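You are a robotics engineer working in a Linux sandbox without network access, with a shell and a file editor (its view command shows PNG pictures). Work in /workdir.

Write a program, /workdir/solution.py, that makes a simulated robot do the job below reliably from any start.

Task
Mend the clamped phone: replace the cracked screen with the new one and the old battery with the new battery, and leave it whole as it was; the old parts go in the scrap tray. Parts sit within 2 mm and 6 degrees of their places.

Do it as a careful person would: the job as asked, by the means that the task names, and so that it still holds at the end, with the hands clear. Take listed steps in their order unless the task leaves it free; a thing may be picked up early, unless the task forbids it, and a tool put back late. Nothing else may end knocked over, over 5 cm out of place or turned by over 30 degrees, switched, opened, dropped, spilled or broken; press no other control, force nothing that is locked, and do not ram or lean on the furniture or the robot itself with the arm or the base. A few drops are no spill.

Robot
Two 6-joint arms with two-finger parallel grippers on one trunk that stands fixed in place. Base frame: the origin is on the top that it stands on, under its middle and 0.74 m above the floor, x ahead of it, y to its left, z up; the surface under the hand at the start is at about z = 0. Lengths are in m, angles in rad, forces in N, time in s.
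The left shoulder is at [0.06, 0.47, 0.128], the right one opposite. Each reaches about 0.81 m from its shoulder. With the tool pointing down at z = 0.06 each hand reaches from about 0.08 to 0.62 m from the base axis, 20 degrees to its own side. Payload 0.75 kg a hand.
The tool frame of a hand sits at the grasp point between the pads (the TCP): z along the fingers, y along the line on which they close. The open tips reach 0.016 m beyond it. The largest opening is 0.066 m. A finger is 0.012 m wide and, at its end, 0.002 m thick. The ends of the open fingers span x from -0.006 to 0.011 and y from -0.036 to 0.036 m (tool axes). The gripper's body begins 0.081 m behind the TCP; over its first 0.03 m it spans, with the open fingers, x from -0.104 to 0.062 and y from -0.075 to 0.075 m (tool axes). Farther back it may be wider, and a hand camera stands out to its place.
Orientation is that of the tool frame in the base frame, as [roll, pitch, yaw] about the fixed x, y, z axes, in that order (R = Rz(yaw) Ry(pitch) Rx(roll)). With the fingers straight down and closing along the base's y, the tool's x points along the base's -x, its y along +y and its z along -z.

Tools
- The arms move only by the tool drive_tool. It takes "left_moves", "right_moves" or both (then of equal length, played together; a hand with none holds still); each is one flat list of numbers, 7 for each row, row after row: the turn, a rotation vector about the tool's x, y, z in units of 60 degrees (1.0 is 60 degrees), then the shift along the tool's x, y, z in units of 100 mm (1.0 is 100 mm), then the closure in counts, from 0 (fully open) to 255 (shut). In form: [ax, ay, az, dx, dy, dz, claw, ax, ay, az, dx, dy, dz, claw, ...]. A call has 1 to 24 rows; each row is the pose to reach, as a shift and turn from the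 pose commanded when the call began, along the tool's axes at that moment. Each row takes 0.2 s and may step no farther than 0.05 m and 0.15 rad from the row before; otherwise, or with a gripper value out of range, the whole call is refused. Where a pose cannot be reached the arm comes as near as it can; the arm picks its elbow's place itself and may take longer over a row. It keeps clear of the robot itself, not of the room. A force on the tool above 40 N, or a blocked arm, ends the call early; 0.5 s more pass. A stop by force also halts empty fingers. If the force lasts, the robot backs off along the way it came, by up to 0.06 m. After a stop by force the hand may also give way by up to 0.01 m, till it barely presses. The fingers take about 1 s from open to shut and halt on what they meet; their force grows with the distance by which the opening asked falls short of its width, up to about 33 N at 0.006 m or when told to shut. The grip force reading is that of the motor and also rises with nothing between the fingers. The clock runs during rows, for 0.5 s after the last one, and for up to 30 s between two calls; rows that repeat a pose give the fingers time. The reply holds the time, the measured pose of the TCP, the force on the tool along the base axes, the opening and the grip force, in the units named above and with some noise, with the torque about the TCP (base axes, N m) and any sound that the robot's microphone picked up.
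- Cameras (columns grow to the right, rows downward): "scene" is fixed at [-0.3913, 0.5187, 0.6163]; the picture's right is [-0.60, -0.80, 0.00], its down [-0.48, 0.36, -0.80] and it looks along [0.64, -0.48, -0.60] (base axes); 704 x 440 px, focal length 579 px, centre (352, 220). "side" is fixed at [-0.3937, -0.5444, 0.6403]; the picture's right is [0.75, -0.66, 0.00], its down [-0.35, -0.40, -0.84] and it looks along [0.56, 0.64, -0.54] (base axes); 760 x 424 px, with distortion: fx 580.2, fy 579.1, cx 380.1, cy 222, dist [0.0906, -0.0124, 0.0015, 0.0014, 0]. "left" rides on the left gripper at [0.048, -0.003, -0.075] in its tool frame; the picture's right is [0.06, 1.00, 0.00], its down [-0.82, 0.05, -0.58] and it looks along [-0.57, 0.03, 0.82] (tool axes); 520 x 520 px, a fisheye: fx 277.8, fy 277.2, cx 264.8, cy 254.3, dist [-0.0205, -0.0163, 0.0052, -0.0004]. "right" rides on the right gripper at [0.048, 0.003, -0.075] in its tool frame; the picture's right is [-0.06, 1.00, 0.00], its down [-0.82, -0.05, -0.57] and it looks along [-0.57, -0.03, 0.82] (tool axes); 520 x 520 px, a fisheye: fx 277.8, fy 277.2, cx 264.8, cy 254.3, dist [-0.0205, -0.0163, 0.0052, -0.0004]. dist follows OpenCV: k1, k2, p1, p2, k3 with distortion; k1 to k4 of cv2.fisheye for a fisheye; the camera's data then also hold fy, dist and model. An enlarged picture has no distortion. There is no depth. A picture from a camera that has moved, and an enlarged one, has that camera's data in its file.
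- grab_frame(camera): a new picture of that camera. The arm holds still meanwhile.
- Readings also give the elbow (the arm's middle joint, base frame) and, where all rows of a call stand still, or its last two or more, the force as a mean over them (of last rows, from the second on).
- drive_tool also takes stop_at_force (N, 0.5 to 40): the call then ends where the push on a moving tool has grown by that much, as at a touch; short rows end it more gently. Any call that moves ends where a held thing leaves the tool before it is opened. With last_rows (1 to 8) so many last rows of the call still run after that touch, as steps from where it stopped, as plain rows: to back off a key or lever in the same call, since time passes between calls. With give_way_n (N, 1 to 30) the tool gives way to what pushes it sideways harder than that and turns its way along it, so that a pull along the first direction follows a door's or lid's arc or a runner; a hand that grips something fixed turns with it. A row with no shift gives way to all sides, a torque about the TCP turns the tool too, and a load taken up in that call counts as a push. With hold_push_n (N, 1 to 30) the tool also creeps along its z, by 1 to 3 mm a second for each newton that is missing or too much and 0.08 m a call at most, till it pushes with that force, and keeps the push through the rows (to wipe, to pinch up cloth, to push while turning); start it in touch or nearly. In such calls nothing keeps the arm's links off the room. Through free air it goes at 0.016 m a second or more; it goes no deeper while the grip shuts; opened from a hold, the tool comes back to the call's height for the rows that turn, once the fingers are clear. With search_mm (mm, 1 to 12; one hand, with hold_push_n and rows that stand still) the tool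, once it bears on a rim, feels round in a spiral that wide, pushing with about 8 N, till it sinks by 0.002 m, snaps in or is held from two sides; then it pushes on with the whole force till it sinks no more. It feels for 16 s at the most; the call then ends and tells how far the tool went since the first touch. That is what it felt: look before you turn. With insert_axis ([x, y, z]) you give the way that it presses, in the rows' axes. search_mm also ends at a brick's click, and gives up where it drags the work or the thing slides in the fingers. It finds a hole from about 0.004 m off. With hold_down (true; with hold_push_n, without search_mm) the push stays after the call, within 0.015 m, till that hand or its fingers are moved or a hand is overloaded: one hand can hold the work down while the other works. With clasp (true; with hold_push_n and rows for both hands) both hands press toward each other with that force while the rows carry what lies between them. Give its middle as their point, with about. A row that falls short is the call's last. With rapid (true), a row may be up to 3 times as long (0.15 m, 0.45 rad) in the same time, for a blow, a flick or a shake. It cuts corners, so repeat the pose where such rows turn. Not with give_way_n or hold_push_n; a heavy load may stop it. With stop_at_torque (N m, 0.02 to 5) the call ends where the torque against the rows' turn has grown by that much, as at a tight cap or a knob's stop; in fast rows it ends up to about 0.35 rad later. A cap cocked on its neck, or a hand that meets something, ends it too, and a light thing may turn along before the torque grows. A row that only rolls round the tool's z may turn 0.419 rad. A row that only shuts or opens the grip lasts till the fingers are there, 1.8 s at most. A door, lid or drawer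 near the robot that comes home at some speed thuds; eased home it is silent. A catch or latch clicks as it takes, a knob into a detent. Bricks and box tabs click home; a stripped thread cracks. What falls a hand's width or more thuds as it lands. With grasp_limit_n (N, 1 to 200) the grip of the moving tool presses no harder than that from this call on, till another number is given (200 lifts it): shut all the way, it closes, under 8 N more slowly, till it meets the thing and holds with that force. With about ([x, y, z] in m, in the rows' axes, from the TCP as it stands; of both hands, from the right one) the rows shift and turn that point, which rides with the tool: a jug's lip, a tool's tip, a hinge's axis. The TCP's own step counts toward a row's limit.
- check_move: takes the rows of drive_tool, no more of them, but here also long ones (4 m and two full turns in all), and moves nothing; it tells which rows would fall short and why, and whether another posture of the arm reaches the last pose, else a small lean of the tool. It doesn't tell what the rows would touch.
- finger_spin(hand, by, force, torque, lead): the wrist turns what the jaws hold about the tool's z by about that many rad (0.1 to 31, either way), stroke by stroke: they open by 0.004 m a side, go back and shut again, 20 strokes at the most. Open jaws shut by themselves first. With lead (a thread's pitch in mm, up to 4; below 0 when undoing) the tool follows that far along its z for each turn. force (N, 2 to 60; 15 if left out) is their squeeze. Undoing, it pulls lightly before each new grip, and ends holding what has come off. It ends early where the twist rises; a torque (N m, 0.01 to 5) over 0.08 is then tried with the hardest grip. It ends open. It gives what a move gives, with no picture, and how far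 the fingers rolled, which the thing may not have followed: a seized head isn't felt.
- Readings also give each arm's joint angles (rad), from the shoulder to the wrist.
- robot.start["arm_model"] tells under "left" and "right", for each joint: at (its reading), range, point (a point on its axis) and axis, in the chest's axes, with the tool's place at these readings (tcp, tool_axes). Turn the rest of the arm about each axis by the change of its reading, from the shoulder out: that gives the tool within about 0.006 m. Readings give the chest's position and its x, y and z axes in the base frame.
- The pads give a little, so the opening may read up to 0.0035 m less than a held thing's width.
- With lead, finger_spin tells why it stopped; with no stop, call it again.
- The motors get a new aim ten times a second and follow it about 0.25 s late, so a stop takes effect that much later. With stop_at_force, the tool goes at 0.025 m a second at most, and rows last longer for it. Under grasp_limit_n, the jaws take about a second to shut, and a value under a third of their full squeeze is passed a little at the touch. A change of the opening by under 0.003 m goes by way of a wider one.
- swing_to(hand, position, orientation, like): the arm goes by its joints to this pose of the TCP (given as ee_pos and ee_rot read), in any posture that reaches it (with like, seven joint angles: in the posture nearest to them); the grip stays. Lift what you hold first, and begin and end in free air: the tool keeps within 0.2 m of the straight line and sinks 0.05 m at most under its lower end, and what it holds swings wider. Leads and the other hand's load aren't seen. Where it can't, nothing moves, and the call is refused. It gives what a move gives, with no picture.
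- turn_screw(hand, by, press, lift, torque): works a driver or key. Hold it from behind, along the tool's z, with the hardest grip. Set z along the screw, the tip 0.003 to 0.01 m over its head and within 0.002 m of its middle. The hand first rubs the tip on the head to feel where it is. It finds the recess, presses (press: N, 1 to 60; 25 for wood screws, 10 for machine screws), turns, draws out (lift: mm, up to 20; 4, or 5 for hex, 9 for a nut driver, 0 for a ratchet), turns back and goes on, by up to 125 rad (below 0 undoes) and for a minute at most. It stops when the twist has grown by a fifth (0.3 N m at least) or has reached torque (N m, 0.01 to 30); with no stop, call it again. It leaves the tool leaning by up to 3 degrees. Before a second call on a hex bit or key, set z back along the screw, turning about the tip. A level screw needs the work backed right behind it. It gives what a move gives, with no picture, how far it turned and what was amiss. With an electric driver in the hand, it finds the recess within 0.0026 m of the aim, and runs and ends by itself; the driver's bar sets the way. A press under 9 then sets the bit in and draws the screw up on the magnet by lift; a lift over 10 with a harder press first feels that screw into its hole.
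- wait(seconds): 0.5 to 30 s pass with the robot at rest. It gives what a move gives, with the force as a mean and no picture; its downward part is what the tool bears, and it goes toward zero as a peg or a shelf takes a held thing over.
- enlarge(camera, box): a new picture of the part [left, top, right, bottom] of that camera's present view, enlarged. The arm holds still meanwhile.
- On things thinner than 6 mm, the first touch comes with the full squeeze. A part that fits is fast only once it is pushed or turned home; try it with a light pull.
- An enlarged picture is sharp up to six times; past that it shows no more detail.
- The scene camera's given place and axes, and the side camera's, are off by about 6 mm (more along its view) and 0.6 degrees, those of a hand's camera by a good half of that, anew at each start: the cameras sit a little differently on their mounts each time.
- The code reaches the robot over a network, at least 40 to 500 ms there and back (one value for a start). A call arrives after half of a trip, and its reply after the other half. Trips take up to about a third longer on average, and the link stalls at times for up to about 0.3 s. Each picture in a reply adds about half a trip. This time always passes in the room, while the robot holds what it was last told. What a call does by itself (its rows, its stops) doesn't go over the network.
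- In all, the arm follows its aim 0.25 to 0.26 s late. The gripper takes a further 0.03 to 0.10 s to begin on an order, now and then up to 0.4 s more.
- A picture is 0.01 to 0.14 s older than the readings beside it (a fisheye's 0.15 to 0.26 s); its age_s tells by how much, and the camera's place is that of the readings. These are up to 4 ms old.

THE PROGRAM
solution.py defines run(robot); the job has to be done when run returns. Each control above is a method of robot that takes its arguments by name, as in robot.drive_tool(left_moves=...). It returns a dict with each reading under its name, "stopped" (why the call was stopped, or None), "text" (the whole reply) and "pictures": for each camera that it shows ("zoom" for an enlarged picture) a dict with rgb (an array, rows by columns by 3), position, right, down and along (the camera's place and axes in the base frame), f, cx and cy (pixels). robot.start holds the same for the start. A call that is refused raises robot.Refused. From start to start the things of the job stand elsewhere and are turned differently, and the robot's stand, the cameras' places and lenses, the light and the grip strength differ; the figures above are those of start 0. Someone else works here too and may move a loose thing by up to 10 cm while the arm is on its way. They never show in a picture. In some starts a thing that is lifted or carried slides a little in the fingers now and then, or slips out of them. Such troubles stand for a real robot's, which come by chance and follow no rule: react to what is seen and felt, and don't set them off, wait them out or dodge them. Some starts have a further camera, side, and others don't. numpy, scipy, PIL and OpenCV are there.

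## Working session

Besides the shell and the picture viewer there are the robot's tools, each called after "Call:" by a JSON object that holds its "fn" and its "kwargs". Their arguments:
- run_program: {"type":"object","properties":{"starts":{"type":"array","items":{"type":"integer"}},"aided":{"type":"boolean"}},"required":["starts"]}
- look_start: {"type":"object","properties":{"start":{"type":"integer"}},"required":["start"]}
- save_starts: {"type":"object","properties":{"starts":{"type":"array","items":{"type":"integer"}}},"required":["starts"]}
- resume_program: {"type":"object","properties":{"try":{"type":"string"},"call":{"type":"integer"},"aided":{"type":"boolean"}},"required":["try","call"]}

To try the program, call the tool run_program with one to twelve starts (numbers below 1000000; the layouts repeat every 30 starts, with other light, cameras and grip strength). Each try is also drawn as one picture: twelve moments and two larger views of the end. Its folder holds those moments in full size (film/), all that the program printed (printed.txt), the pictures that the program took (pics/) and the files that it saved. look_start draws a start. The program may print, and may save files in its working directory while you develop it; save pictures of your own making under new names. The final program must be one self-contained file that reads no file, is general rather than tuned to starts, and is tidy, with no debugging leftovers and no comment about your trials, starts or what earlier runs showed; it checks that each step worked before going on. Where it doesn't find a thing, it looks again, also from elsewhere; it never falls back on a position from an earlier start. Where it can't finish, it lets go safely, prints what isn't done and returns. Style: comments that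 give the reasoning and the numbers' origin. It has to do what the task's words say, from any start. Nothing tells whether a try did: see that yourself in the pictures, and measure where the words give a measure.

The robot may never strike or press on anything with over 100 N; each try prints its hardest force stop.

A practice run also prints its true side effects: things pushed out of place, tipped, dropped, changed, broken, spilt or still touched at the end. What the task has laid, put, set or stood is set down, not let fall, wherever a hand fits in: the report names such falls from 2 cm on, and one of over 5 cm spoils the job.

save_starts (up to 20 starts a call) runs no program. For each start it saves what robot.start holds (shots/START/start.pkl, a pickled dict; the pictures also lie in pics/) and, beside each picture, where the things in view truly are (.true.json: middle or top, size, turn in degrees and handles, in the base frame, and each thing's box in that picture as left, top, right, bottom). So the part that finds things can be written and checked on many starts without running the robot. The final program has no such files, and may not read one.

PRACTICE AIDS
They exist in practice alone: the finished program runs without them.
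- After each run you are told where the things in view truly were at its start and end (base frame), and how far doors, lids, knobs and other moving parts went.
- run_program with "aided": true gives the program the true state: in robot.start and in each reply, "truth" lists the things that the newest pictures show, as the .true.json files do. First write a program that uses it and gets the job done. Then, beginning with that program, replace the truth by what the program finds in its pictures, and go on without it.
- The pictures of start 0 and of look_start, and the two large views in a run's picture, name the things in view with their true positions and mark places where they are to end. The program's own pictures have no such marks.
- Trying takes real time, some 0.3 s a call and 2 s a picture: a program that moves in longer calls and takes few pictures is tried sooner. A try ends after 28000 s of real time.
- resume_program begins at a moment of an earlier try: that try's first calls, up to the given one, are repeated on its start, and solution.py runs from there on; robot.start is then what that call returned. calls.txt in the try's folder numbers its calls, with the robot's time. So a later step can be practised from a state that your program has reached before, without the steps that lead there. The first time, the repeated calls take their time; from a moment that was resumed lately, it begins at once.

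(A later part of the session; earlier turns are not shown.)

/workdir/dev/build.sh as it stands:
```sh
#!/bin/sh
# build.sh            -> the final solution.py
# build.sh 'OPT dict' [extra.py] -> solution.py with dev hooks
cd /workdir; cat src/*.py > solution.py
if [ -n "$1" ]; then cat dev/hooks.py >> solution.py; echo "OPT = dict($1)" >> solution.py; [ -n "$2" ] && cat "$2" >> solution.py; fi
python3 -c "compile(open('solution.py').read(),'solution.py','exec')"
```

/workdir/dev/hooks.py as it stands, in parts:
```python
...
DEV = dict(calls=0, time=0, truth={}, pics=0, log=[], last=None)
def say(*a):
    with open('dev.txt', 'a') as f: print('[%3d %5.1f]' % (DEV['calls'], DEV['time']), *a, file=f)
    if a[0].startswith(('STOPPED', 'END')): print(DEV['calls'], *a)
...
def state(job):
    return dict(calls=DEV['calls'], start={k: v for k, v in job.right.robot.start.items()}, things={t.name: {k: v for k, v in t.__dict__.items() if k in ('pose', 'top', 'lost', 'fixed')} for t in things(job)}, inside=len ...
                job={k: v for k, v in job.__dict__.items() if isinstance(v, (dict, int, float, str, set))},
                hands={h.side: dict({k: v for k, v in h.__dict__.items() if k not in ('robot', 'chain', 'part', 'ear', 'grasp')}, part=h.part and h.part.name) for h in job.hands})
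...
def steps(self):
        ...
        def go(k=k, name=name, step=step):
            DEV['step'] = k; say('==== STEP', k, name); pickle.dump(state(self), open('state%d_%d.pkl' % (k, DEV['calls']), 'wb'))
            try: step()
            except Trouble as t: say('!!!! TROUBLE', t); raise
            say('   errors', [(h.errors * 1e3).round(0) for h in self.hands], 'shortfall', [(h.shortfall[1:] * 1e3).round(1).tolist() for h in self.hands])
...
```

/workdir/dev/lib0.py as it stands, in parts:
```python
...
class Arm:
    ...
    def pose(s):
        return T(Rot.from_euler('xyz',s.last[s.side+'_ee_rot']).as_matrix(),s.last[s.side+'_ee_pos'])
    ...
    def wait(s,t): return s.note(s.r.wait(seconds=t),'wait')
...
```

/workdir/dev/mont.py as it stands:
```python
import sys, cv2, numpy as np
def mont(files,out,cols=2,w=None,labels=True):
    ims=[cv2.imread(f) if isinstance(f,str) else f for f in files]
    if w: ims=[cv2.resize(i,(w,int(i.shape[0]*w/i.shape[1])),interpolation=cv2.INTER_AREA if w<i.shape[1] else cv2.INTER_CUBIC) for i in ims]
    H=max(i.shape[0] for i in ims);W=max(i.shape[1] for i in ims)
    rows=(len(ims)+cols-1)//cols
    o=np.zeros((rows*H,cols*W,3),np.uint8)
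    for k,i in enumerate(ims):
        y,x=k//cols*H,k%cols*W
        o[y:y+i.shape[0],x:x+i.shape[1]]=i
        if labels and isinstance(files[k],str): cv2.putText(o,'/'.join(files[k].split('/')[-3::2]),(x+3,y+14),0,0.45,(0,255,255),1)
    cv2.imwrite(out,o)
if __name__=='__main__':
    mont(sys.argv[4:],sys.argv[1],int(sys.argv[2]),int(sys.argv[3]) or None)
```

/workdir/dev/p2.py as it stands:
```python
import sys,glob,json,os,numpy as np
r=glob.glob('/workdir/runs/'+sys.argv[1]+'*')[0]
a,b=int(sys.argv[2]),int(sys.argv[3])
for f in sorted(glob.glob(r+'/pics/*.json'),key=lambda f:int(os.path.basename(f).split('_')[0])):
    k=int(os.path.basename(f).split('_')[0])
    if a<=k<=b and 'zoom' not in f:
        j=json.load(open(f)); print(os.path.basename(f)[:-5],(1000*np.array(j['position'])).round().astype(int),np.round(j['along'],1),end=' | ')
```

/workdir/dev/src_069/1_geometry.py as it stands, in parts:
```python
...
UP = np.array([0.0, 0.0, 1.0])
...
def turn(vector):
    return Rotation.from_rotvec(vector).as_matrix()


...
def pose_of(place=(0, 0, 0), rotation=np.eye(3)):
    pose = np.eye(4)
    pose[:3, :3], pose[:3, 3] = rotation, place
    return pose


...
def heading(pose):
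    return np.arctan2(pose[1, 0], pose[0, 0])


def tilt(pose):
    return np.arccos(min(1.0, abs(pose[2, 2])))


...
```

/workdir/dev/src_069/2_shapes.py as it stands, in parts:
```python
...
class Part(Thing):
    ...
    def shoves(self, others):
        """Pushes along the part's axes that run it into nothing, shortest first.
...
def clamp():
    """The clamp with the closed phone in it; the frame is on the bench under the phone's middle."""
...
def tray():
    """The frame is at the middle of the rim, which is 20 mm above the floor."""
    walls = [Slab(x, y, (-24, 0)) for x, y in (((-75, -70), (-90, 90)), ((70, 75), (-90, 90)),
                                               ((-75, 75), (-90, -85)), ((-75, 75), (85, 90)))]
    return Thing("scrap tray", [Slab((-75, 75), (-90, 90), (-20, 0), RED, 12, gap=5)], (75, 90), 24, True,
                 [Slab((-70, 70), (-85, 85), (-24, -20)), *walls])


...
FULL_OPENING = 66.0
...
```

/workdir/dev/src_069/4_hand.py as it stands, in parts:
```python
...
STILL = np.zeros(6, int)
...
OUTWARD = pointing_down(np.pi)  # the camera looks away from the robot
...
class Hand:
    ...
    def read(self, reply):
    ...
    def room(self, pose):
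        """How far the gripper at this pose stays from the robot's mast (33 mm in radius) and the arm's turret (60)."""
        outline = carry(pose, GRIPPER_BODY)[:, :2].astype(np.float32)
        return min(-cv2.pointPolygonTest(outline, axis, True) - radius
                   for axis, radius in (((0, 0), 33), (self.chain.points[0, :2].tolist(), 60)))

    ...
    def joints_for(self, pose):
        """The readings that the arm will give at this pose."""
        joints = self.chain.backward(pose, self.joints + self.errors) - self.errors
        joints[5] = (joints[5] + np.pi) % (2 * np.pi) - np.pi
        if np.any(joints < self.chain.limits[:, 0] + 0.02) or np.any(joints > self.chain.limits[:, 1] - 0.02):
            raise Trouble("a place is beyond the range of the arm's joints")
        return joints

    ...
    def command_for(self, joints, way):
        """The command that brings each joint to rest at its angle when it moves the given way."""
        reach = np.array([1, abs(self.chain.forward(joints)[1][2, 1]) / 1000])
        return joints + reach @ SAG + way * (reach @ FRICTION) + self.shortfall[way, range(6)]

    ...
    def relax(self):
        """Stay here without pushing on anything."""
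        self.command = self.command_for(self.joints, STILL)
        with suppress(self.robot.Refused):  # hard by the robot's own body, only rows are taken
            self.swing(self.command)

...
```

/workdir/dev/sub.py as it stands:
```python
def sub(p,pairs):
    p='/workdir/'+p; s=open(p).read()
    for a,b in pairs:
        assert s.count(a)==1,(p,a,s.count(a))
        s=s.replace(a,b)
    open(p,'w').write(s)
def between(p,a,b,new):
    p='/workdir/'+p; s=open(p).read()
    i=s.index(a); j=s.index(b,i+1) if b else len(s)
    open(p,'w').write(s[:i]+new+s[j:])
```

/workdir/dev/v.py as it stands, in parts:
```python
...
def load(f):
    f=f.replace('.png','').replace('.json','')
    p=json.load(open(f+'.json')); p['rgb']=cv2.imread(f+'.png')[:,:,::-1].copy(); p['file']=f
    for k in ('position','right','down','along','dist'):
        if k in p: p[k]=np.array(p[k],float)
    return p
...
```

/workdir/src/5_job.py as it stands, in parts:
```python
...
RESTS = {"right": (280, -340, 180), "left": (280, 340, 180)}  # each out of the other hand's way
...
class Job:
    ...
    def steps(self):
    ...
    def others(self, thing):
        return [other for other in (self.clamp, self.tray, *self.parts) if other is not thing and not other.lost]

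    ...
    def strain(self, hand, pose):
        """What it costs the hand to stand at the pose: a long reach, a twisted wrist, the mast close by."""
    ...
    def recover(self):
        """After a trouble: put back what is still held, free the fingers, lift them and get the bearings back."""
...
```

View /workdir/dev/m1.png

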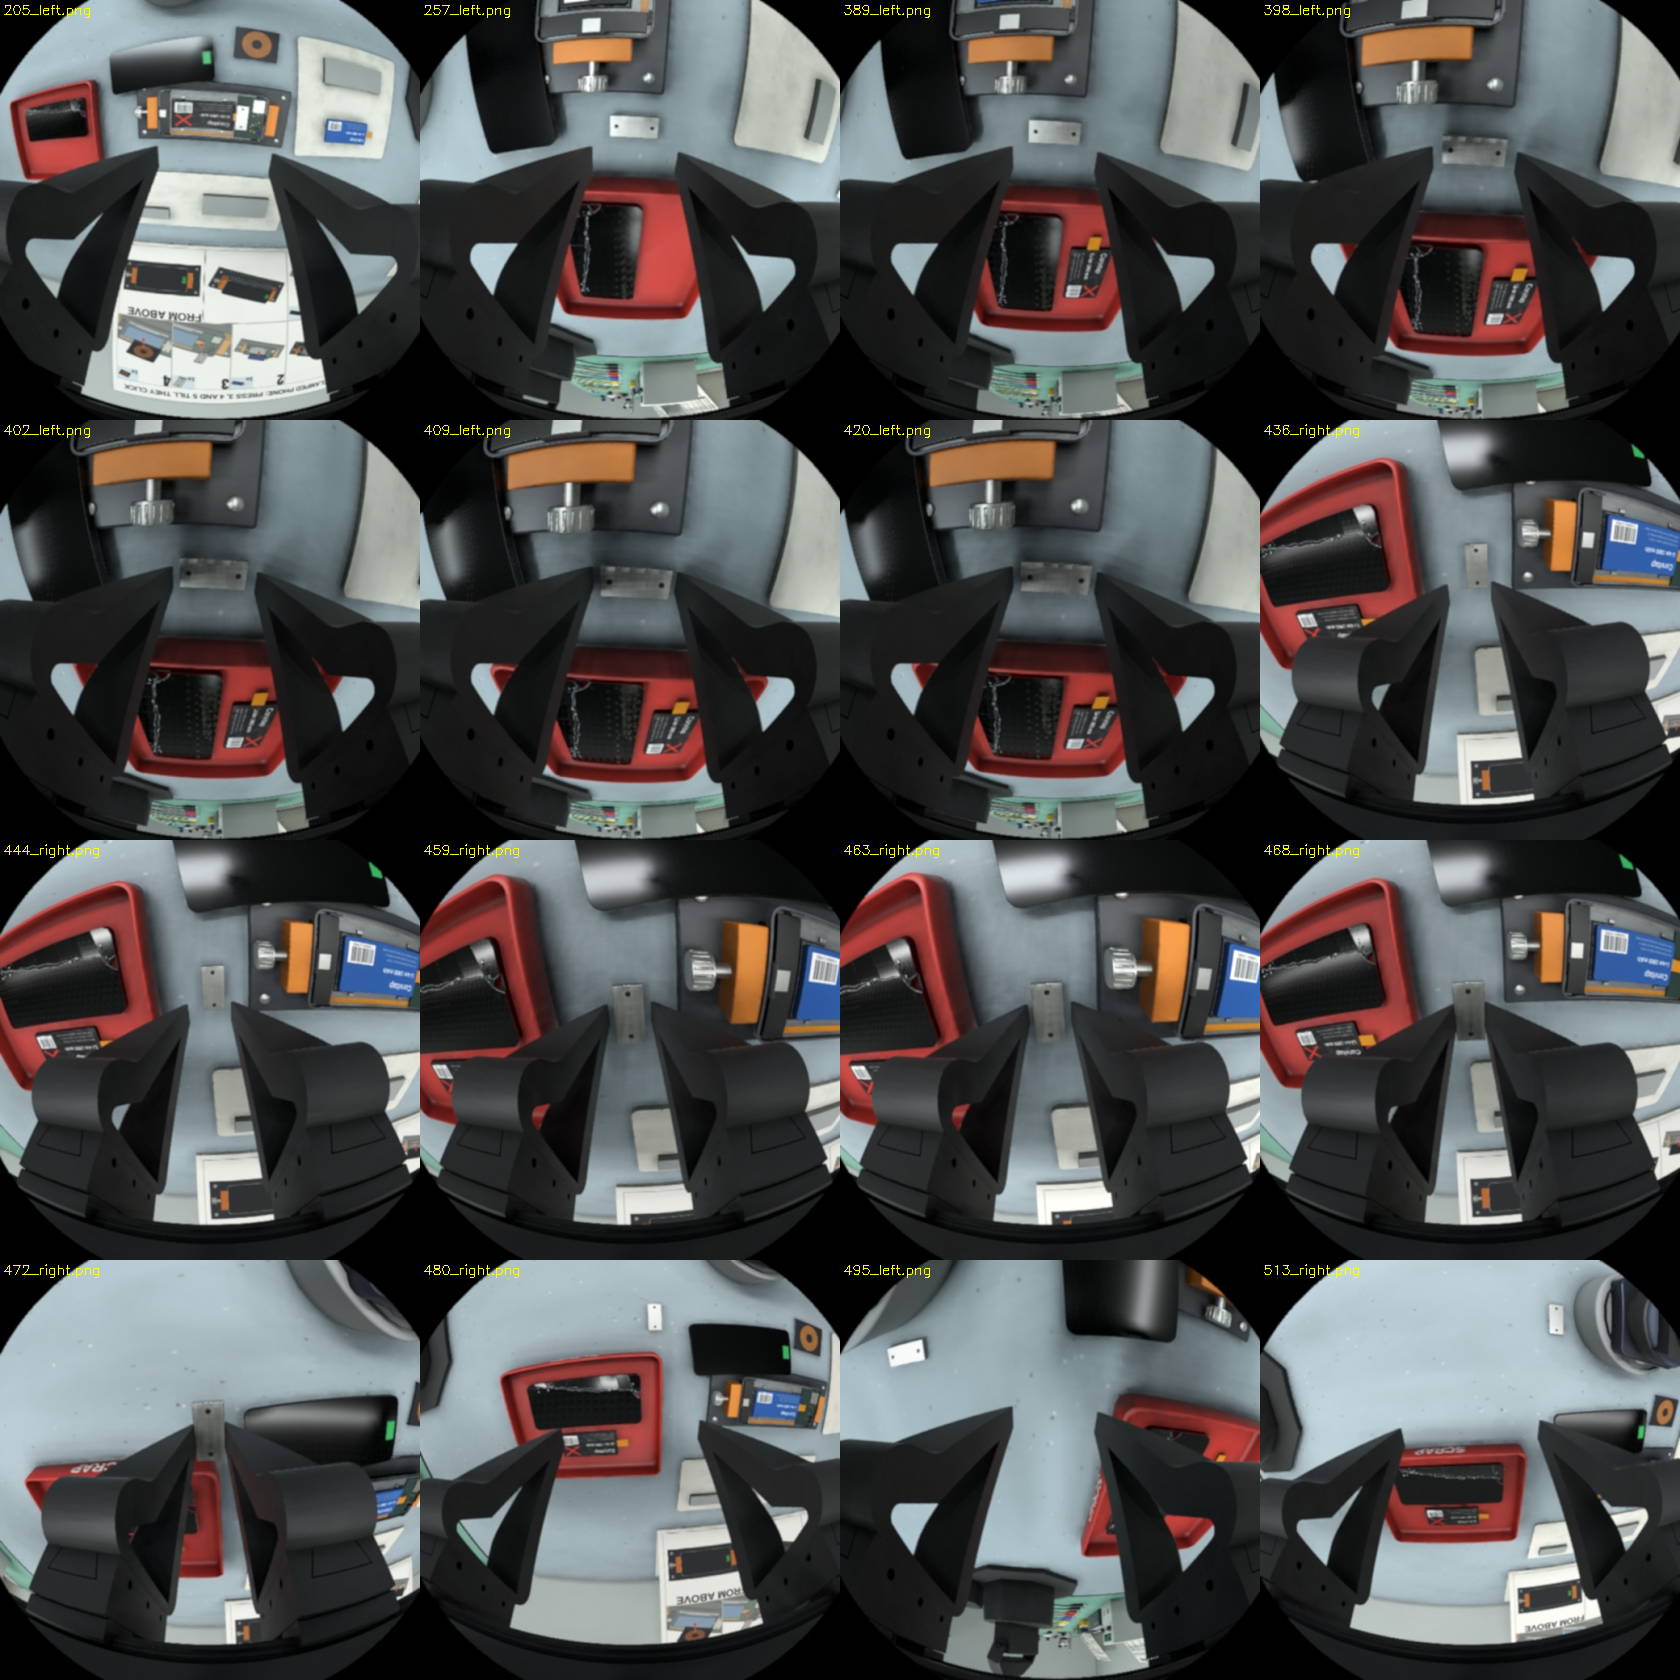

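```bash
cd /workdir; cat > dev/p3.py <<'E'
exec(open('/workdir/dev/v.py').read())
class R:
    class Refused(Exception): pass
def job_for(s,clampxy,screen_pose=None):
    r=R(); r.start=pickle.load(open('/workdir/shots/%d/start.pkl'%s,'rb')); j=Job(r)
    j.clamp.pose=pose_of((*clampxy,0)); j.clamp.fixed=True; j.clamp.lost=False; j.clamp.shapes=j.clamp.solids
    j.tray.pose=pose_of((clampxy[0]+25,clampxy[1]-245,24)); j.tray.lost=False
    if screen_pose is not None: j.new_screen.pose=screen_pose; j.new_screen.lost=False
    for h in j.hands: h.joints=h.joints_for(pose_of(RESTS[h.side],OUTWARD))
    return j
if __name__=='__main__':
    j=job_for(27,(193,60),pose_of((133,4,9),turn(np.radians(6)*UP)))
    b=j.bracket; b.pose=pose_of((12,-68,4)); b.lost=False
    for shift,starts,grips in b.shoves(j.others(b)):
        ease=min((j.strain(*p) for p in product(j.hands,grips)),default=None)
        opts=[(round(max(j.strain(h,pose_of(s*shift)@st) for s in np.linspace(0,1.1,5)),1),[round(h.room(pose_of(s*shift)@st)) for s in np.linspace(0,1.1,5)],h.side,round(np.degrees(heading(st))),round(np.degrees(tilt(st)))) for h,st in product(j.hands,starts)]
        print(shift.round(),len(starts),ease,max(opts,key=lambda o:min(o[1])) if opts else None)
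E
python3 dev/p3.py; python3 dev/p2.py 070_start152 380 760
```

```text
[ 0. 15.  0.] 4 inf (inf, [-18, -20, -21, -23, -24], 'right', 180, 20)
[ -0. -15.  -0.] 4 inf (inf, [-28, -27, -26, -24, -23], 'right', 180, 20)
[15.  0.  0.] 4 inf (np.float64(20.2), [14, 14, 14, 14, 14], 'right', 90, 20)
[-15.  -0.  -0.] 4 inf (np.float64(29.8), [19, 17, 16, 15, 14], 'right', 90, 20)
[ 0. 30.  0.] 4 inf (inf, [-18, -21, -24, -27, -29], 'right', 180, 20)
[ -0. -30.  -0.] 4 24.60976675708092 (inf, [-28, -26, -23, -20, -16], 'right', 180, 20)
[30.  0.  0.] 4 inf (np.float64(27.2), [14, 14, 14, 14, 15], 'right', 90, 20)
[-30.  -0.  -0.] 4 inf (np.float64(29.8), [19, 16, 14, 14, 14], 'right', 90, 20)
[ 0. 45.  0.] 4 inf (inf, [-18, -23, -27, -31, -35], 'right', 180, 20)
[ -0. -45.  -0.] 4 22.77114850190438 (inf, [-28, -24, -20, -13, -3], 'right', 180, 20)
[45.  0.  0.] 4 inf (np.float64(30.6), [14, 14, 14, 16, 20], 'right', 90, 20)
[-45.  -0.  -0.] 4 inf (np.float64(29.8), [19, 15, 14, 14, 14], 'right', 90, 20)
[ 0. 60.  0.] 4 inf (inf, [-18, -24, -29, -35, -40], 'right', 180, 20)
[ -0. -60.  -0.] 4 9.860127446915799 (inf, [-28, -23, -16, -3, 13], 'right', 180, 20)
[60.  0.  0.] 4 22.90939548800299 (inf, [14, 14, 15, 20, 25], 'right', 90, 20)
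[-60.  -0.  -0.] 4 inf (np.float64(29.8), [19, 14, 14, 14, 17], 'right', 90, 20)
[ 0. 80.  0.] 4 inf (inf, [-18, -26, -33, -40, -42], 'right', 180, 20)
[ -0. -80.  -0.] 4 4.652237503161059 (inf, [-28, -21, -8, 13, 34], 'right', 180, 20)
[80.  0.  0.] 4 6.157991766824554 (inf, [14, 14, 18, 25, 32], 'right', 90, 20)
[-80.  -0.  -0.] 4 inf (np.float64(29.8), [19, 14, 14, 17, 25], 'right', 90, 20)
[  0. 100.   0.] 4 inf (inf, [-18, -28, -37, -42, -37], 'right', 180, 20)
[  -0. -100.   -0.] 4 3.20347159164859 (inf, [-28, -19, 2, 29, 56], 'right', 180, 20)
[-100.   -0.   -0.] 4 7.8523428328582945 (np.float64(29.8), [19, 14, 14, 23, 32], 'right', 90, 20)
386_right [ 73 -97 243] [ 0.6 -0.  -0.8] | 389_right [ 103 -196  242] [ 0.6 -0.1 -0.8] | 397_left [ 61 -59 127] [ 0.  -0.6 -0.8] | 406_right [130 -13 300] [ 0.6 -0.1 -0.8] | 414_left [ 60 -57 135] [ 0.  -0.6 -0.8] | 419_left [ 60 -56 101] [ 0.  -0.6 -0.8] | 423_left [ 61 -57  94] [ 0.  -0.6 -0.8] | 429_left [ 61 -56  88] [ 0.  -0.6 -0.8] | 436_left [ 62 -58 137] [ 0.  -0.6 -0.8] | 452_right [  37 -130  203] [ 0.6 -0.  -0.8] | 455_right [  66 -102  204] [ 0.6 -0.  -0.8] | 458_right [ 87 -52 231] [ 0.6 -0.1 -0.8] | 467_left [ 60 -59 135] [ 0.  -0.6 -0.8] | 478_right [115 -63 293] [ 0.6 -0.1 -0.8] | 486_left [ 60 -58 131] [ 0.  -0.6 -0.8] | 491_left [ 61 -57 104] [ 0.  -0.6 -0.8] | 500_left [ 62 -58  95] [ 0.  -0.6 -0.8] | 504_left [ 61 -58  88] [ 0.  -0.6 -0.8] | 510_left [ 59 -58 134] [ 0.  -0.6 -0.8] | 525_right [  56 -126  257] [ 0.6 -0.1 -0.8] | 528_right [  66 -106  227] [ 0.6 -0.  -0.8] | 531_right [ 76 -78 226] [ 0.6 -0.  -0.8] | 539_left [ 61 -59 133] [-0.  -0.6 -0.8] | 547_right [105 -37 317] [ 0.6 -0.1 -0.8] | 555_left [ 61 -58 131] [-0.  -0.6 -0.8] | 563_left [ 61 -56 100] [-0.  -0.6 -0.8] | 572_left [ 61 -56  96] [-0.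  -0.6 -0.8] | 577_left [ 61 -57  88] [-0.  -0.6 -0.8] | 582_left [ 61 -57 134] [-0.  -0.6 -0.8] | 598_right [ 89 -46 250] [ 0.6 -0.1 -0.8] | 601_right [  80 -145  254] [ 0.6 -0.  -0.8] | 604_right [  51 -127  223] [ 0.6 -0.  -0.8] | 612_left [ 61 -57 131] [ 0.  -0.6 -0.8] | 619_right [130 -57 311] [ 0.6 -0.1 -0.8] | 626_left [ 61 -55 134] [-0.  -0.6 -0.8] | 634_left [ 60 -55 100] [-0.  -0.6 -0.8] | 639_left [ 61 -54  96] [ 0.  -0.6 -0.8] | 649_left [ 61 -55  90] [-0.  -0.6 -0.8] | 653_left [ 61 -55  88] [ 0.  -0.6 -0.8] | 658_left [ 60 -56 135] [-0.  -0.6 -0.8] | 674_right [ 82 -76 198] [ 0.6 -0.  -0.8] | 679_right [ 92 -28 227] [ 0.6 -0.  -0.8] | 682_right [  80 -124  229] [ 0.6 -0.  -0.8] | 689_left [ 62 -39 131] [-0.  -0.6 -0.8] | 694_left [ 61 -39 102] [-0.  -0.6 -0.8] | 702_left [ 62 -38  95] [ 0.  -0.6 -0.8] | 709_left [ 61 -38  89] [ 0.  -0.6 -0.8] | 714_left [ 61 -38  89] [ 0.  -0.6 -0.8] | 723_left [ 62 -38 133] [ 0.  -0.6 -0.8] | 728_left [191  -7 130] [ 0.  -0.6 -0.8] | 734_left [191  -7 116] [ 0.  -0.6 -0.8] | 739_left [191  -6 114] [ 0.  -0.6 -0.8] | 747_left [191  -8 138] [ 0.  -0.6 -0.8] | 754_left [135 240 130] [-0.5 -0.3 -0.8] | 758_left [135 238 109] [-0.5 -0.3 -0.8] | 
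```

```bash
cd /workdir; python3 - <<'E'
exec(open('/workdir/dev/sub.py').read())
sub('dev/hooks.py',[("except Trouble as t: say('!!!! TROUBLE', t); raise","except Trouble as t: say('!!!! TROUBLE', t, [f.name for f in traceback.extract_tb(t.__traceback__) if f.name not in ('new', 'go')]); raise")])
E
dev/build.sh 'draw=1,draw_below=0.7'
```

```text
(no output)
```

Call:
{"fn": "run_program", "kwargs": {"starts": [147,152], "aided": true}}

```text
start 147: the program ran to its end; ended at 860 s after 541 calls; force stops 0; side effects: none; picture: runs/071_start147/film.png
truly, at the start (base frame, m): new battery middle [0.189, 0.256, 0.014], turned -82.0 degrees; new screen middle [0.131, -0.009, 0.006], turned -82.0 degrees; cracked screen middle [0.193, 0.06, 0.027], turned -90.0 degrees; scrap top [0.218, -0.185, 0.004], turned -90.0 degrees; parts board middle [0.333, 0.06, 0.006], turned -90.0 degrees; leaflet middle [0.522, 0.116, 0.133], turned -89.0 degrees; scrap tray middle [0.218, -0.185, 0.012], turned -90.0 degrees; parts board middle [0.147, 0.252, 0.006], turned -82.0 degrees; earpiece middle [0.225, 0.57, 0.007], turned -90.0 degrees
truly, at the end (base frame, m): new battery middle [0.193, 0.055, 0.023], turned -90.0 degrees; connector bracket middle [0.193, 0.095, 0.025], turned -90.0 degrees; coil plate middle [0.193, 0.049, 0.025], turned -90.0 degrees; new screen middle [0.193, 0.06, 0.027], turned -90.0 degrees; cracked screen middle [0.196, -0.184, 0.007], turned -90.0 degrees; old battery middle [0.253, -0.178, 0.006], turned -90.0 degrees; scrap top [0.218, -0.185, 0.004], turned -90.0 degrees; scrap tray middle [0.218, -0.185, 0.012], turned -90.0 degrees; parts board middle [0.147, 0.252, 0.006], turned -82.0 degrees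; key mat middle [0.161, 0.575, 0.015], turned -90.0 degrees; front shell middle [0.286, 0.615, 0.011], turned -90.0 degrees; leaflet middle [0.522, 0.116, 0.133], turned -89.0 degrees; parts board middle [0.333, 0.06, 0.006], turned -90.0 degrees; parts board middle [0.223, 0.615, 0.006], turned -90.0 degrees; display window middle [0.225, 0.655, 0.013], turned -90.0 degrees; small display middle [0.161, 0.66, 0.014], turned -90.0 degrees
The phone is mended.
541 END cpu 39

start 152: the program ran to its end; ended at 696 s after 476 calls; force stops 0; side effects: none; picture: runs/071_start152/film.png
truly, at the start (base frame, m): new battery middle [0.281, 0.222, 0.014], turned -89.0 degrees; new screen middle [0.102, 0.219, 0.006], turned -156.0 degrees; cracked screen middle [0.193, -0.04, 0.027], turned -90.0 degrees; scrap top [0.218, -0.285, 0.004], turned -90.0 degrees; parts board middle [0.333, -0.04, 0.006], turned -90.0 degrees; parts board middle [0.239, 0.223, 0.006], turned -89.0 degrees; leaflet middle [0.5, 0.005, 0.133], turned -90.0 degrees; scrap tray middle [0.218, -0.285, 0.012], turned -90.0 degrees; earpiece middle [0.225, 0.47, 0.007], turned -90.0 degrees; key mat middle [0.161, 0.475, 0.015], turned -90.0 degrees; front shell middle [0.286, 0.515, 0.011], turned -90.0 degrees; parts board middle [0.223, 0.515, 0.006], turned -90.0 degrees
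truly, at the end (base frame, m): new battery middle [0.193, -0.044, 0.023], turned -90.0 degrees; new screen middle [0.193, -0.04, 0.027], turned -90.0 degrees; cracked screen middle [0.196, -0.283, 0.007], turned -90.0 degrees; old battery middle [0.253, -0.277, 0.006], turned -90.0 degrees; scrap top [0.218, -0.285, 0.004], turned -90.0 degrees; scrap tray middle [0.218, -0.285, 0.012], turned -90.0 degrees; parts board middle [0.239, 0.223, 0.006], turned -89.0 degrees; front shell middle [0.286, 0.515, 0.011], turned -90.0 degrees; key mat middle [0.161, 0.475, 0.015], turned -90.0 degrees; parts board middle [0.223, 0.515, 0.006], turned -90.0 degrees; display window middle [0.225, 0.555, 0.013], turned -90.0 degrees; small display middle [0.161, 0.56, 0.014], turned -90.0 degrees; parts board middle [0.333, -0.04, 0.006], turned -90.0 degrees; leaflet middle [0.5, 0.005, 0.133], turned -90.0 degrees; back shell middle [0.193, 0.72, 0.018], turned -90.0 degrees; leaflet middle [0.467, 0.72, 0.133], turned -90.0 degrees
The phone is mended.
476 END cpu 31
```

```bash
cd /workdir; ls runs/071_start147/*.pkl runs/071_start152/*.pkl; python3 - <<'E'
import glob,os
for r in ('070_start147','070_start152'):
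    L=[l.split() for l in open('/workdir/runs/%s/calls.txt'%r)]
    g=[(l[0],l[1]) for l in L if l[3]=='grab_frame']
    p=sorted((int(os.path.basename(f).split('_')[0]),os.path.basename(f)) for f in glob.glob('/workdir/runs/%s/pics/*.png'%r) if 'zoom' not in f and not os.path.basename(f).startswith('000'))
    print(r,len(g),len(p),[(a,b[1]) for a,b in zip(g,p) if (470 if '147' in r else 350)<=b[0]<=(515 if '147' in r else 460)])
E
sed -n 385,415p runs/070_start152/calls.txt | tr '\n' ';'
```

```text
runs/071_start147/log.pkl
runs/071_start147/state0_0.pkl
runs/071_start147/state10_526.pkl
runs/071_start147/state1_67.pkl
runs/071_start147/state2_122.pkl
runs/071_start147/state3_129.pkl
runs/071_start147/state4_176.pkl
runs/071_start147/state5_240.pkl
runs/071_start147/state6_295.pkl
runs/071_start147/state7_351.pkl
runs/071_start147/state8_407.pkl
runs/071_start147/state99_541.pkl
runs/071_start147/state9_460.pkl
runs/071_start152/log.pkl
runs/071_start152/state0_0.pkl
runs/071_start152/state10_462.pkl
runs/071_start152/state1_38.pkl
runs/071_start152/state2_86.pkl
runs/071_start152/state3_92.pkl
runs/071_start152/state4_136.pkl
runs/071_start152/state5_187.pkl
runs/071_start152/state6_230.pkl
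runs/071_start152/state7_289.pkl
runs/071_start152/state8_346.pkl
runs/071_start152/state99_476.pkl
runs/071_start152/state9_397.pkl
070_start147 111 111 [(('423', '692.6'), '472_right.png'), (('431', '707.4'), '480_right.png'), (('434', '711.8'), '484_right.png'), (('438', '717.2'), '488_right.png'), (('445', '738.1'), '495_left.png'), (('456', '763.6'), '507_right.png'), (('459', '768.3'), '510_right.png'), (('462', '772.7'), '513_right.png')]
070_start152 132 132 [(('307', '459.8'), '350_right.png'), (('312', '465.3'), '355_right.png'), (('319', '475.2'), '362_right.png'), (('324', '482.3'), '368_right.png'), (('334', '499.9'), '378_right.png'), (('341', '508.6'), '386_right.png'), (('344', '512.8'), '389_right.png'), (('351', '531.1'), '397_left.png'), (('360', '552.1'), '406_right.png'), (('367', '570.9'), '414_left.png'), (('372', '576.3'), '419_left.png'), (('376', '580.0'), '423_left.png'), (('382', '586.2'), '429_left.png'), (('388', '596.0'), '436_left.png'), (('403', '626.3'), '452_right.png'), (('406', '629.7'), '455_right.png'), (('409', '633.5'), '458_right.png')]
385 593.4 s drive_tool;386 594.6 s wait;387 595.8 s wait;388 596.0 s grab_frame;389 596.3 s enlarge;390 597.4 s swing_to;391 598.5 s drive_tool;392 599.4 s swing_to;393 601.1 s drive_tool;394 603.9 s drive_tool;395 605.4 s drive_tool;396 608.6 s drive_tool;397 609.7 s drive_tool;398 613.8 s drive_tool;399 616.5 s drive_tool;400 620.5 s drive_tool;401 624.8 s drive_tool;402 626.1 s wait;403 626.3 s grab_frame;404 628.3 s drive_tool;405 629.5 s wait;406 629.7 s grab_frame;407 632.1 s drive_tool;408 633.3 s wait;409 633.5 s grab_frame;410 639.5 s drive_tool;411 643.4 s drive_tool;412 646.1 s drive_tool;413 650.3 s drive_tool;414 651.6 s drive_tool;415 652.8 s wait;
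```

```bash
cd /workdir; cat > dev/p4.py <<'E'
_restore = restore
def restore(spy, file):
    now = spy.start; job = _restore(spy, file)
    for h in job.hands:
        try: h.read(now)
        except KeyError: h.read(spy.wait(seconds=0.5))
        h.part = None; h.command = h.command_for(h.joints, STILL); h.claw = int(round(255 * max(0, 1 - h.opening / FULL_OPENING))); h.corrected_at = None
        h.relax()
    for name, place in OPT.get('put', {}).items():
        t = getattr(job, name); t.pose = pose_of(place[:3]); t.lost = place[3]; t.fixed = False
    DEV['calls'] = OPT['at']
    job.recover()
    return job
_cs = Job.choose_shove
def choose_shove(self, part):
    say('  shove for', part.pose[:3, 3].round(1), round(np.degrees(heading(part.pose))), round(np.degrees(tilt(part.pose))), [(t.name, t.pose[:3, 3].round()) for t in self.others(part)], [(h.errors * 1e3).round() for h in self.hands])
    pickle.dump(state(self), open('shove_%d.pkl' % DEV['calls'], 'wb'))
    return _cs(self, part)
Job.choose_shove = choose_shove
def few(robot):
    job = JOB
    for name, step in job.steps():
        for _ in range(OPT.get('tries', 3)):
            try: step(); break
            except Trouble as t: print('T', t); job.recover()
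        else: return
OPT['main'] = few
E
dev/build.sh 'draw=1,first=7,last=7,at=445,state="/workdir/runs/071_start147/state7_351.pkl",put=dict(bracket=(110,-100,4,True),coil=(98,106,4,False))' dev/p4.py
```

```text
(no output)
```

Call:
{"fn": "resume_program", "kwargs": {"try": "070_start147", "call": 445, "aided": true}}

```text
start 147: the program ran to its end; ended at 1133 s after 132 calls; force stops 0; side effects: none; picture: runs/072_start147/film.png
truly, at the start (base frame, m): new battery middle [0.189, 0.256, 0.014], turned -82.0 degrees; new screen middle [0.131, -0.009, 0.006], turned -82.0 degrees; cracked screen middle [0.193, 0.06, 0.027], turned -90.0 degrees; scrap top [0.218, -0.185, 0.004], turned -90.0 degrees; parts board middle [0.333, 0.06, 0.006], turned -90.0 degrees; leaflet middle [0.522, 0.116, 0.133], turned -89.0 degrees; scrap tray middle [0.218, -0.185, 0.012], turned -90.0 degrees; parts board middle [0.147, 0.252, 0.006], turned -82.0 degrees; earpiece middle [0.225, 0.57, 0.007], turned -90.0 degrees
truly, at the end (base frame, m): new battery middle [0.193, 0.056, 0.023], turned -90.0 degrees; connector bracket middle [0.012, -0.068, 0.002], turned -90.0 degrees; coil plate middle [0.098, 0.106, 0.002], turned -90.0 degrees; new screen middle [0.133, 0.004, 0.006], turned -84.0 degrees; cracked screen middle [0.196, -0.183, 0.007], turned -90.0 degrees; old battery middle [0.252, -0.177, 0.006], turned -90.0 degrees; scrap top [0.218, -0.185, 0.004], turned -90.0 degrees; scrap tray middle [0.218, -0.185, 0.012], turned -90.0 degrees; parts board middle [0.147, 0.252, 0.006], turned -82.0 degrees; earpiece middle [0.225, 0.57, 0.007], turned -90.0 degrees; key mat middle [0.161, 0.575, 0.015], turned -90.0 degrees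; front shell middle [0.286, 0.615, 0.011], turned -90.0 degrees; leaflet middle [0.522, 0.116, 0.133], turned -89.0 degrees; parts board middle [0.333, 0.06, 0.006], turned -90.0 degrees; parts board middle [0.223, 0.615, 0.006], turned -90.0 degrees; display window middle [0.225, 0.655, 0.013], turned -90.0 degrees
T the bracket is not where it was
T the bracket is nowhere to be seen
T the bracket is nowhere to be seen
575 END cpu 164
```

```bash
cd /workdir; dev/log.sh 072 | cut -c1-260 | head -70; sed -n '/^def search_jointly/,$p' src/3_vision.py
```

```text
[447 742.8] open right 66.0 -> 66.1 0.0
[449 745.5] open left 66.0 -> 65.5 0.0
[449 745.5] ==== STEP 7 put back the bracket
[450 749.6] glide left [191 124 112] j6 -0.13 [-0.16 -1.15 -1.35] [-0 -0.2 0.2]
[451 752.9] glide left [188 123 112] j6 0.50 [-0.84 0.89 -0.33] [-0.1 -0.1 -0]
[452 757.0] glide left [280 340 180] j6 0.50 [0.91 -0.77 0.79] [0.1 0.2 0.1]
[453 761.6] glide right [140 -75 125] j6 1.28 [-0.95 0.2 -0] [-0 -0 0.1]
[456 765.7] glide right [130 -25 155] j6 1.33 [0.76 -2.61 -0.38] [0.2 0.1 -0]
[462 772.5] follow clamp 1.00 moved [-1.13 -1.76 -0.32] [-0.3 0.1 0.1] 
[463 776.1] glide right [170 -125 155] j6 1.17 [-0.55 1.7 0.25] [-0.2 0 -0]
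[465 777.5] search bracket 0.61 (([142.5, -142.4, 13.9]), (86.9), (70.8)) [0.012, -0.068, 0.002]
[465 777.5] search bracket 0.60 (([142.7, -113.2, 13.8]), (89.4), (70.6)) [0.012, -0.068, 0.002]
[465 777.5] search bracket 0.84 (([166.8, 23.7, 34.3]), (91.6), (2.2)) [0.012, -0.068, 0.002]
[465 777.5] search bracket 1.00 (([9.8, -62.8, 6.2]), (-0.3), (0.3)) [0.012, -0.068, 0.002]
[465 777.5] search bracket 0.55 (([164.2, 20.2, 27.8]), (43.4), (9.1)) [0.012, -0.068, 0.002]
[465 777.5] search bracket 0.56 (([181.9, 16 , 30.4]), (138.0), (0.4)) [0.012, -0.068, 0.002]
[465 777.5] search bracket 0.57 (([170.2, -137.3, 13.8]), (81.0), (40.8)) [0.012, -0.068, 0.002]
[465 777.5] search bracket 0.57 (([158.6, -216.7, 16.8]), (38.0), (0.2)) [0.012, -0.068, 0.002]
[465 777.5] search bracket 0.56 (([156.4, -212.4, 27.5]), (38.3), (0.1)) [0.012, -0.068, 0.002]
[465 777.5] JOINT bracket 0.84 (([167.2, 25.7, 32.4]), (90.0), (4.7)) [[0.012, -0.068, 0.002], -90.0, 0]
[465 777.5] grasp bracket left square at [0 0] width 29.6 rise 0.0 depth 4.0
[466 805.4] glide right [280 -340 180] j6 0.45 [-1.38 -0.16 -1.09] [-0.1 -0.2 0]
[467 810.5] glide left [167 26 57] j6 1.37 [0.9 0.84 -0.45] [-0.1 0.1 0.2]
[468 812.2] open left 35.6 -> 35.6 0.0
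[474 817.8] follow clamp 0.90 moved [-0.93 -0.28 0.44] [0.3 0.1 0.1] 
[474 817.8] follow clamp 0.90 moved [-0.93 -0.28 0.44] [0.3 0.1 0.1] 
[474 817.8] follow bracket 0.20 moved [3.11 3.08 7.31] [-1.4 0.3 -0.6] in clamp [-27.67 -34.42 39.45] [-5.2 -4.4 89.8]
[474 817.8] search bracket 0.63 (([169.4, 28.1, 31.6]), (87.7), (26.8)) [0.012, -0.068, 0.002]
[474 817.8] !!!! TROUBLE the bracket is not where it was ['<lambda>', 'install', 'lay_in', 'fetch', 'approach', 'sight']
[476 823.8] open right 66.0 -> 66.1 0.1
[478 826.4] open left 66.0 -> 65.7 0.0
[478 826.4] ==== STEP 7 put back the bracket
[479 828.9] glide left [132 -29 115] j6 1.40 [-0.03 0.5 0.77] [-0.3 0 -0]
[483 833.2] follow clamp 0.90 moved [0.44 -1.23 0.26] [0.1 -0 0.1] 
[483 833.2] follow clamp 0.90 moved [0.45 -1.24 0.26] [0.1 -0 0.1] 
[484 836.4] glide left [182 1 115] j6 1.28 [-0.73 1.11 -0.77] [0.2 -0.1 0]
[487 839.1] follow clamp 0.99 moved [-0.7 0.62 -0.14] [-0.1 -0 -0] 
[488 842.0] glide left [152 51 145] j6 1.33 [0.89 -1.16 0.09] [0.4 -0 -0.1]
[491 844.7] follow clamp 0.96 moved [-0.21 0.42 -0.91] [0.1 0.1 -0] 
[491 844.7] search bracket 0.47 (([165.1, 15.4, 26.4]), (38.8), (8.4)) [0.012, -0.068, 0.002]
[491 844.7] search bracket 0.49 (([164 , 20.4, 30.2]), (37.6), (10.3)) [0.012, -0.068, 0.002]
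[491 844.7] search bracket 0.53 (([206.7, -26.4, 25.1]), (112.4), (57.8)) [0.012, -0.068, 0.002]
[491 844.7] search bracket 0.42 (([193.7, 120.5, 27.4]), (155.8), (3.3)) [0.012, -0.068, 0.002]
[491 844.7] search bracket 0.50 (([194.6, 116.4, 32.6]), (156.8), (6.0)) [0.012, -0.068, 0.002]
[491 844.7] search bracket 0.56 (([176 , 114.7, 28.2]), (168.3), (0.2)) [0.012, -0.068, 0.002]
[491 844.7] search bracket 0.53 (([209.5, 62.3, 29]), (130.0), (8.8)) [0.012, -0.068, 0.002]
[491 844.7] search bracket 0.53 (([209.5, 68.2, 30.6]), (123.9), (8.4)) [0.012, -0.068, 0.002]
[491 844.7] search bracket 0.58 (([193.1, 74.4, 29.1]), (104.8), (0.7)) [0.012, -0.068, 0.002]
[491 844.7] JOINT bracket 0.51 (([177.9, 117.3, 23.6]), (-178.7), (5.6)) [[0.012, -0.068, 0.002], -90.0, 0]
[492 869.6] glide left [285 185 205] j6 0.88 [-0.72 -0.55 -0.32] [0 -0 -0.2]
[494 871.0] follow clamp 0.75 moved [0.25 0.15 -1.36] [0.3 -0.8 0] 
[494 871.0] follow clamp 0.79 moved [1.07 0.51 -0.69] [0.8 -2.7 -0] 
[494 871.0] search bracket 0.53 (([181 , -6.2, 28.7]), (129.5), (9.0)) [0.012, -0.068, 0.002]
[495 880.1] glide left [175 165 205] j6 1.19 [-0.38 -0.22 -0.89] [0.2 -0.1 0.1]
[497 881.5] follow clamp 0.91 moved [-1.4 0.38 -1.81] [0.3 0.4 0.1] 
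[497 881.5] search bracket 0.59 (([175 , -21.9, 22.5]), (17.2), (26.8)) [0.012, -0.068, 0.002]
[498 891.7] glide left [395 185 205] j6 0.69 [1.09 1.41 -1.86] [-0.2 0.2 -0.1]
[500 893.0] search bracket 0.46 (([361.5, -7.5, 8.6]), (97.5), (0.3)) [0.012, -0.068, 0.002]
[501 903.6] glide left [75 185 205] j6 1.50 [0.23 -1.68 0.09] [0.3 -0.1 0.2]
[503 905.0] follow clamp 1.00 moved [-0.26 -1.53 -1.04] [-0.3 0.2 0.1] 
[503 905.0] search bracket 0.60 (([104.9, 66.9, 5.7]), (31.2), (29.2)) [0.012, -0.068, 0.002]
[504 914.7] glide left [175 -5 205] j6 1.32 [1.77 -0.33 0.41] [0 0.1 -0]
[507 917.5] follow clamp 0.90 moved [2.83 -0.32 2.81] [-0.1 0.1 -0.1] 
[507 917.5] search bracket 0.52 (([213.8, 78.8, 27]), (43.7), (9.0)) [0.012, -0.068, 0.002]
[508 928.9] glide left [280 340 180] j6 0.51 [0.29 -0.58 0.35] [-0.1 0.3 -0.2]
[509 932.7] glide right [265 -115 205] j6 0.96 [0.31 -1.18 -0.83] [-0.1 0.2 0.1]
[514 938.2] search bracket 0.47 (([205.6, -8.4, 30.3]), (33.3), (14.5)) [0.012, -0.068, 0.002]
[515 946.4] glide right [385 -85 205] j6 0.78 [0.27 -0.27 -1.15] [0.1 0.1 -0]
[517 947.8] search bracket 0.64 (([599 , -18.6, 9.4]), (91.5), (1.8)) [0.012, -0.068, 0.002]
[518 957.6] glide right [155 -215 205] j6 1.12 [-1.43 0.69 -1] [0.1 0.1 0.2]
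def search_jointly(views, thing, place, radius, heights, covers):
    """The pose that several views from different sides bear out best, and its mean agreement.

    Among clutter one view alone may favour a chance outline, and it tells little of a thing's tilt.
    """
    best = None, 0.0
    for view, height in product(views, heights):
        guess, _ = search(view, thing, np.r_[place, height], radius, covers)
        if guess is not None:
            pose = fit(views, thing, guess, guess, (8.0, 0.2), (10, 7, 5, 4, 3, 2), covers)
            # Each view's own pose may be off by a mm or two.
            own = [fit([each], thing, pose, pose, (2, 0.015), (5, 4, 3, 2), covers) for each in views]
            score = np.mean([agreement([each], thing, seen, covers) for each, seen in zip(views, own)])
            if score > best[1] and thing.may_be_at(view, pose, covers):
                best = pose, score
        if best[1] > 0.85:
            break
    return best


def in_sight(view, thing, pose):
    """The share that is in the picture of the least visible of the thing's outline and telling shapes."""
    shapes = [shape for k, shape in enumerate(thing.shapes) if shape.telling or k == 0]
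    return min(view.shows(view.project(carry(pose, shape.points))).mean() for shape in shapes)
```

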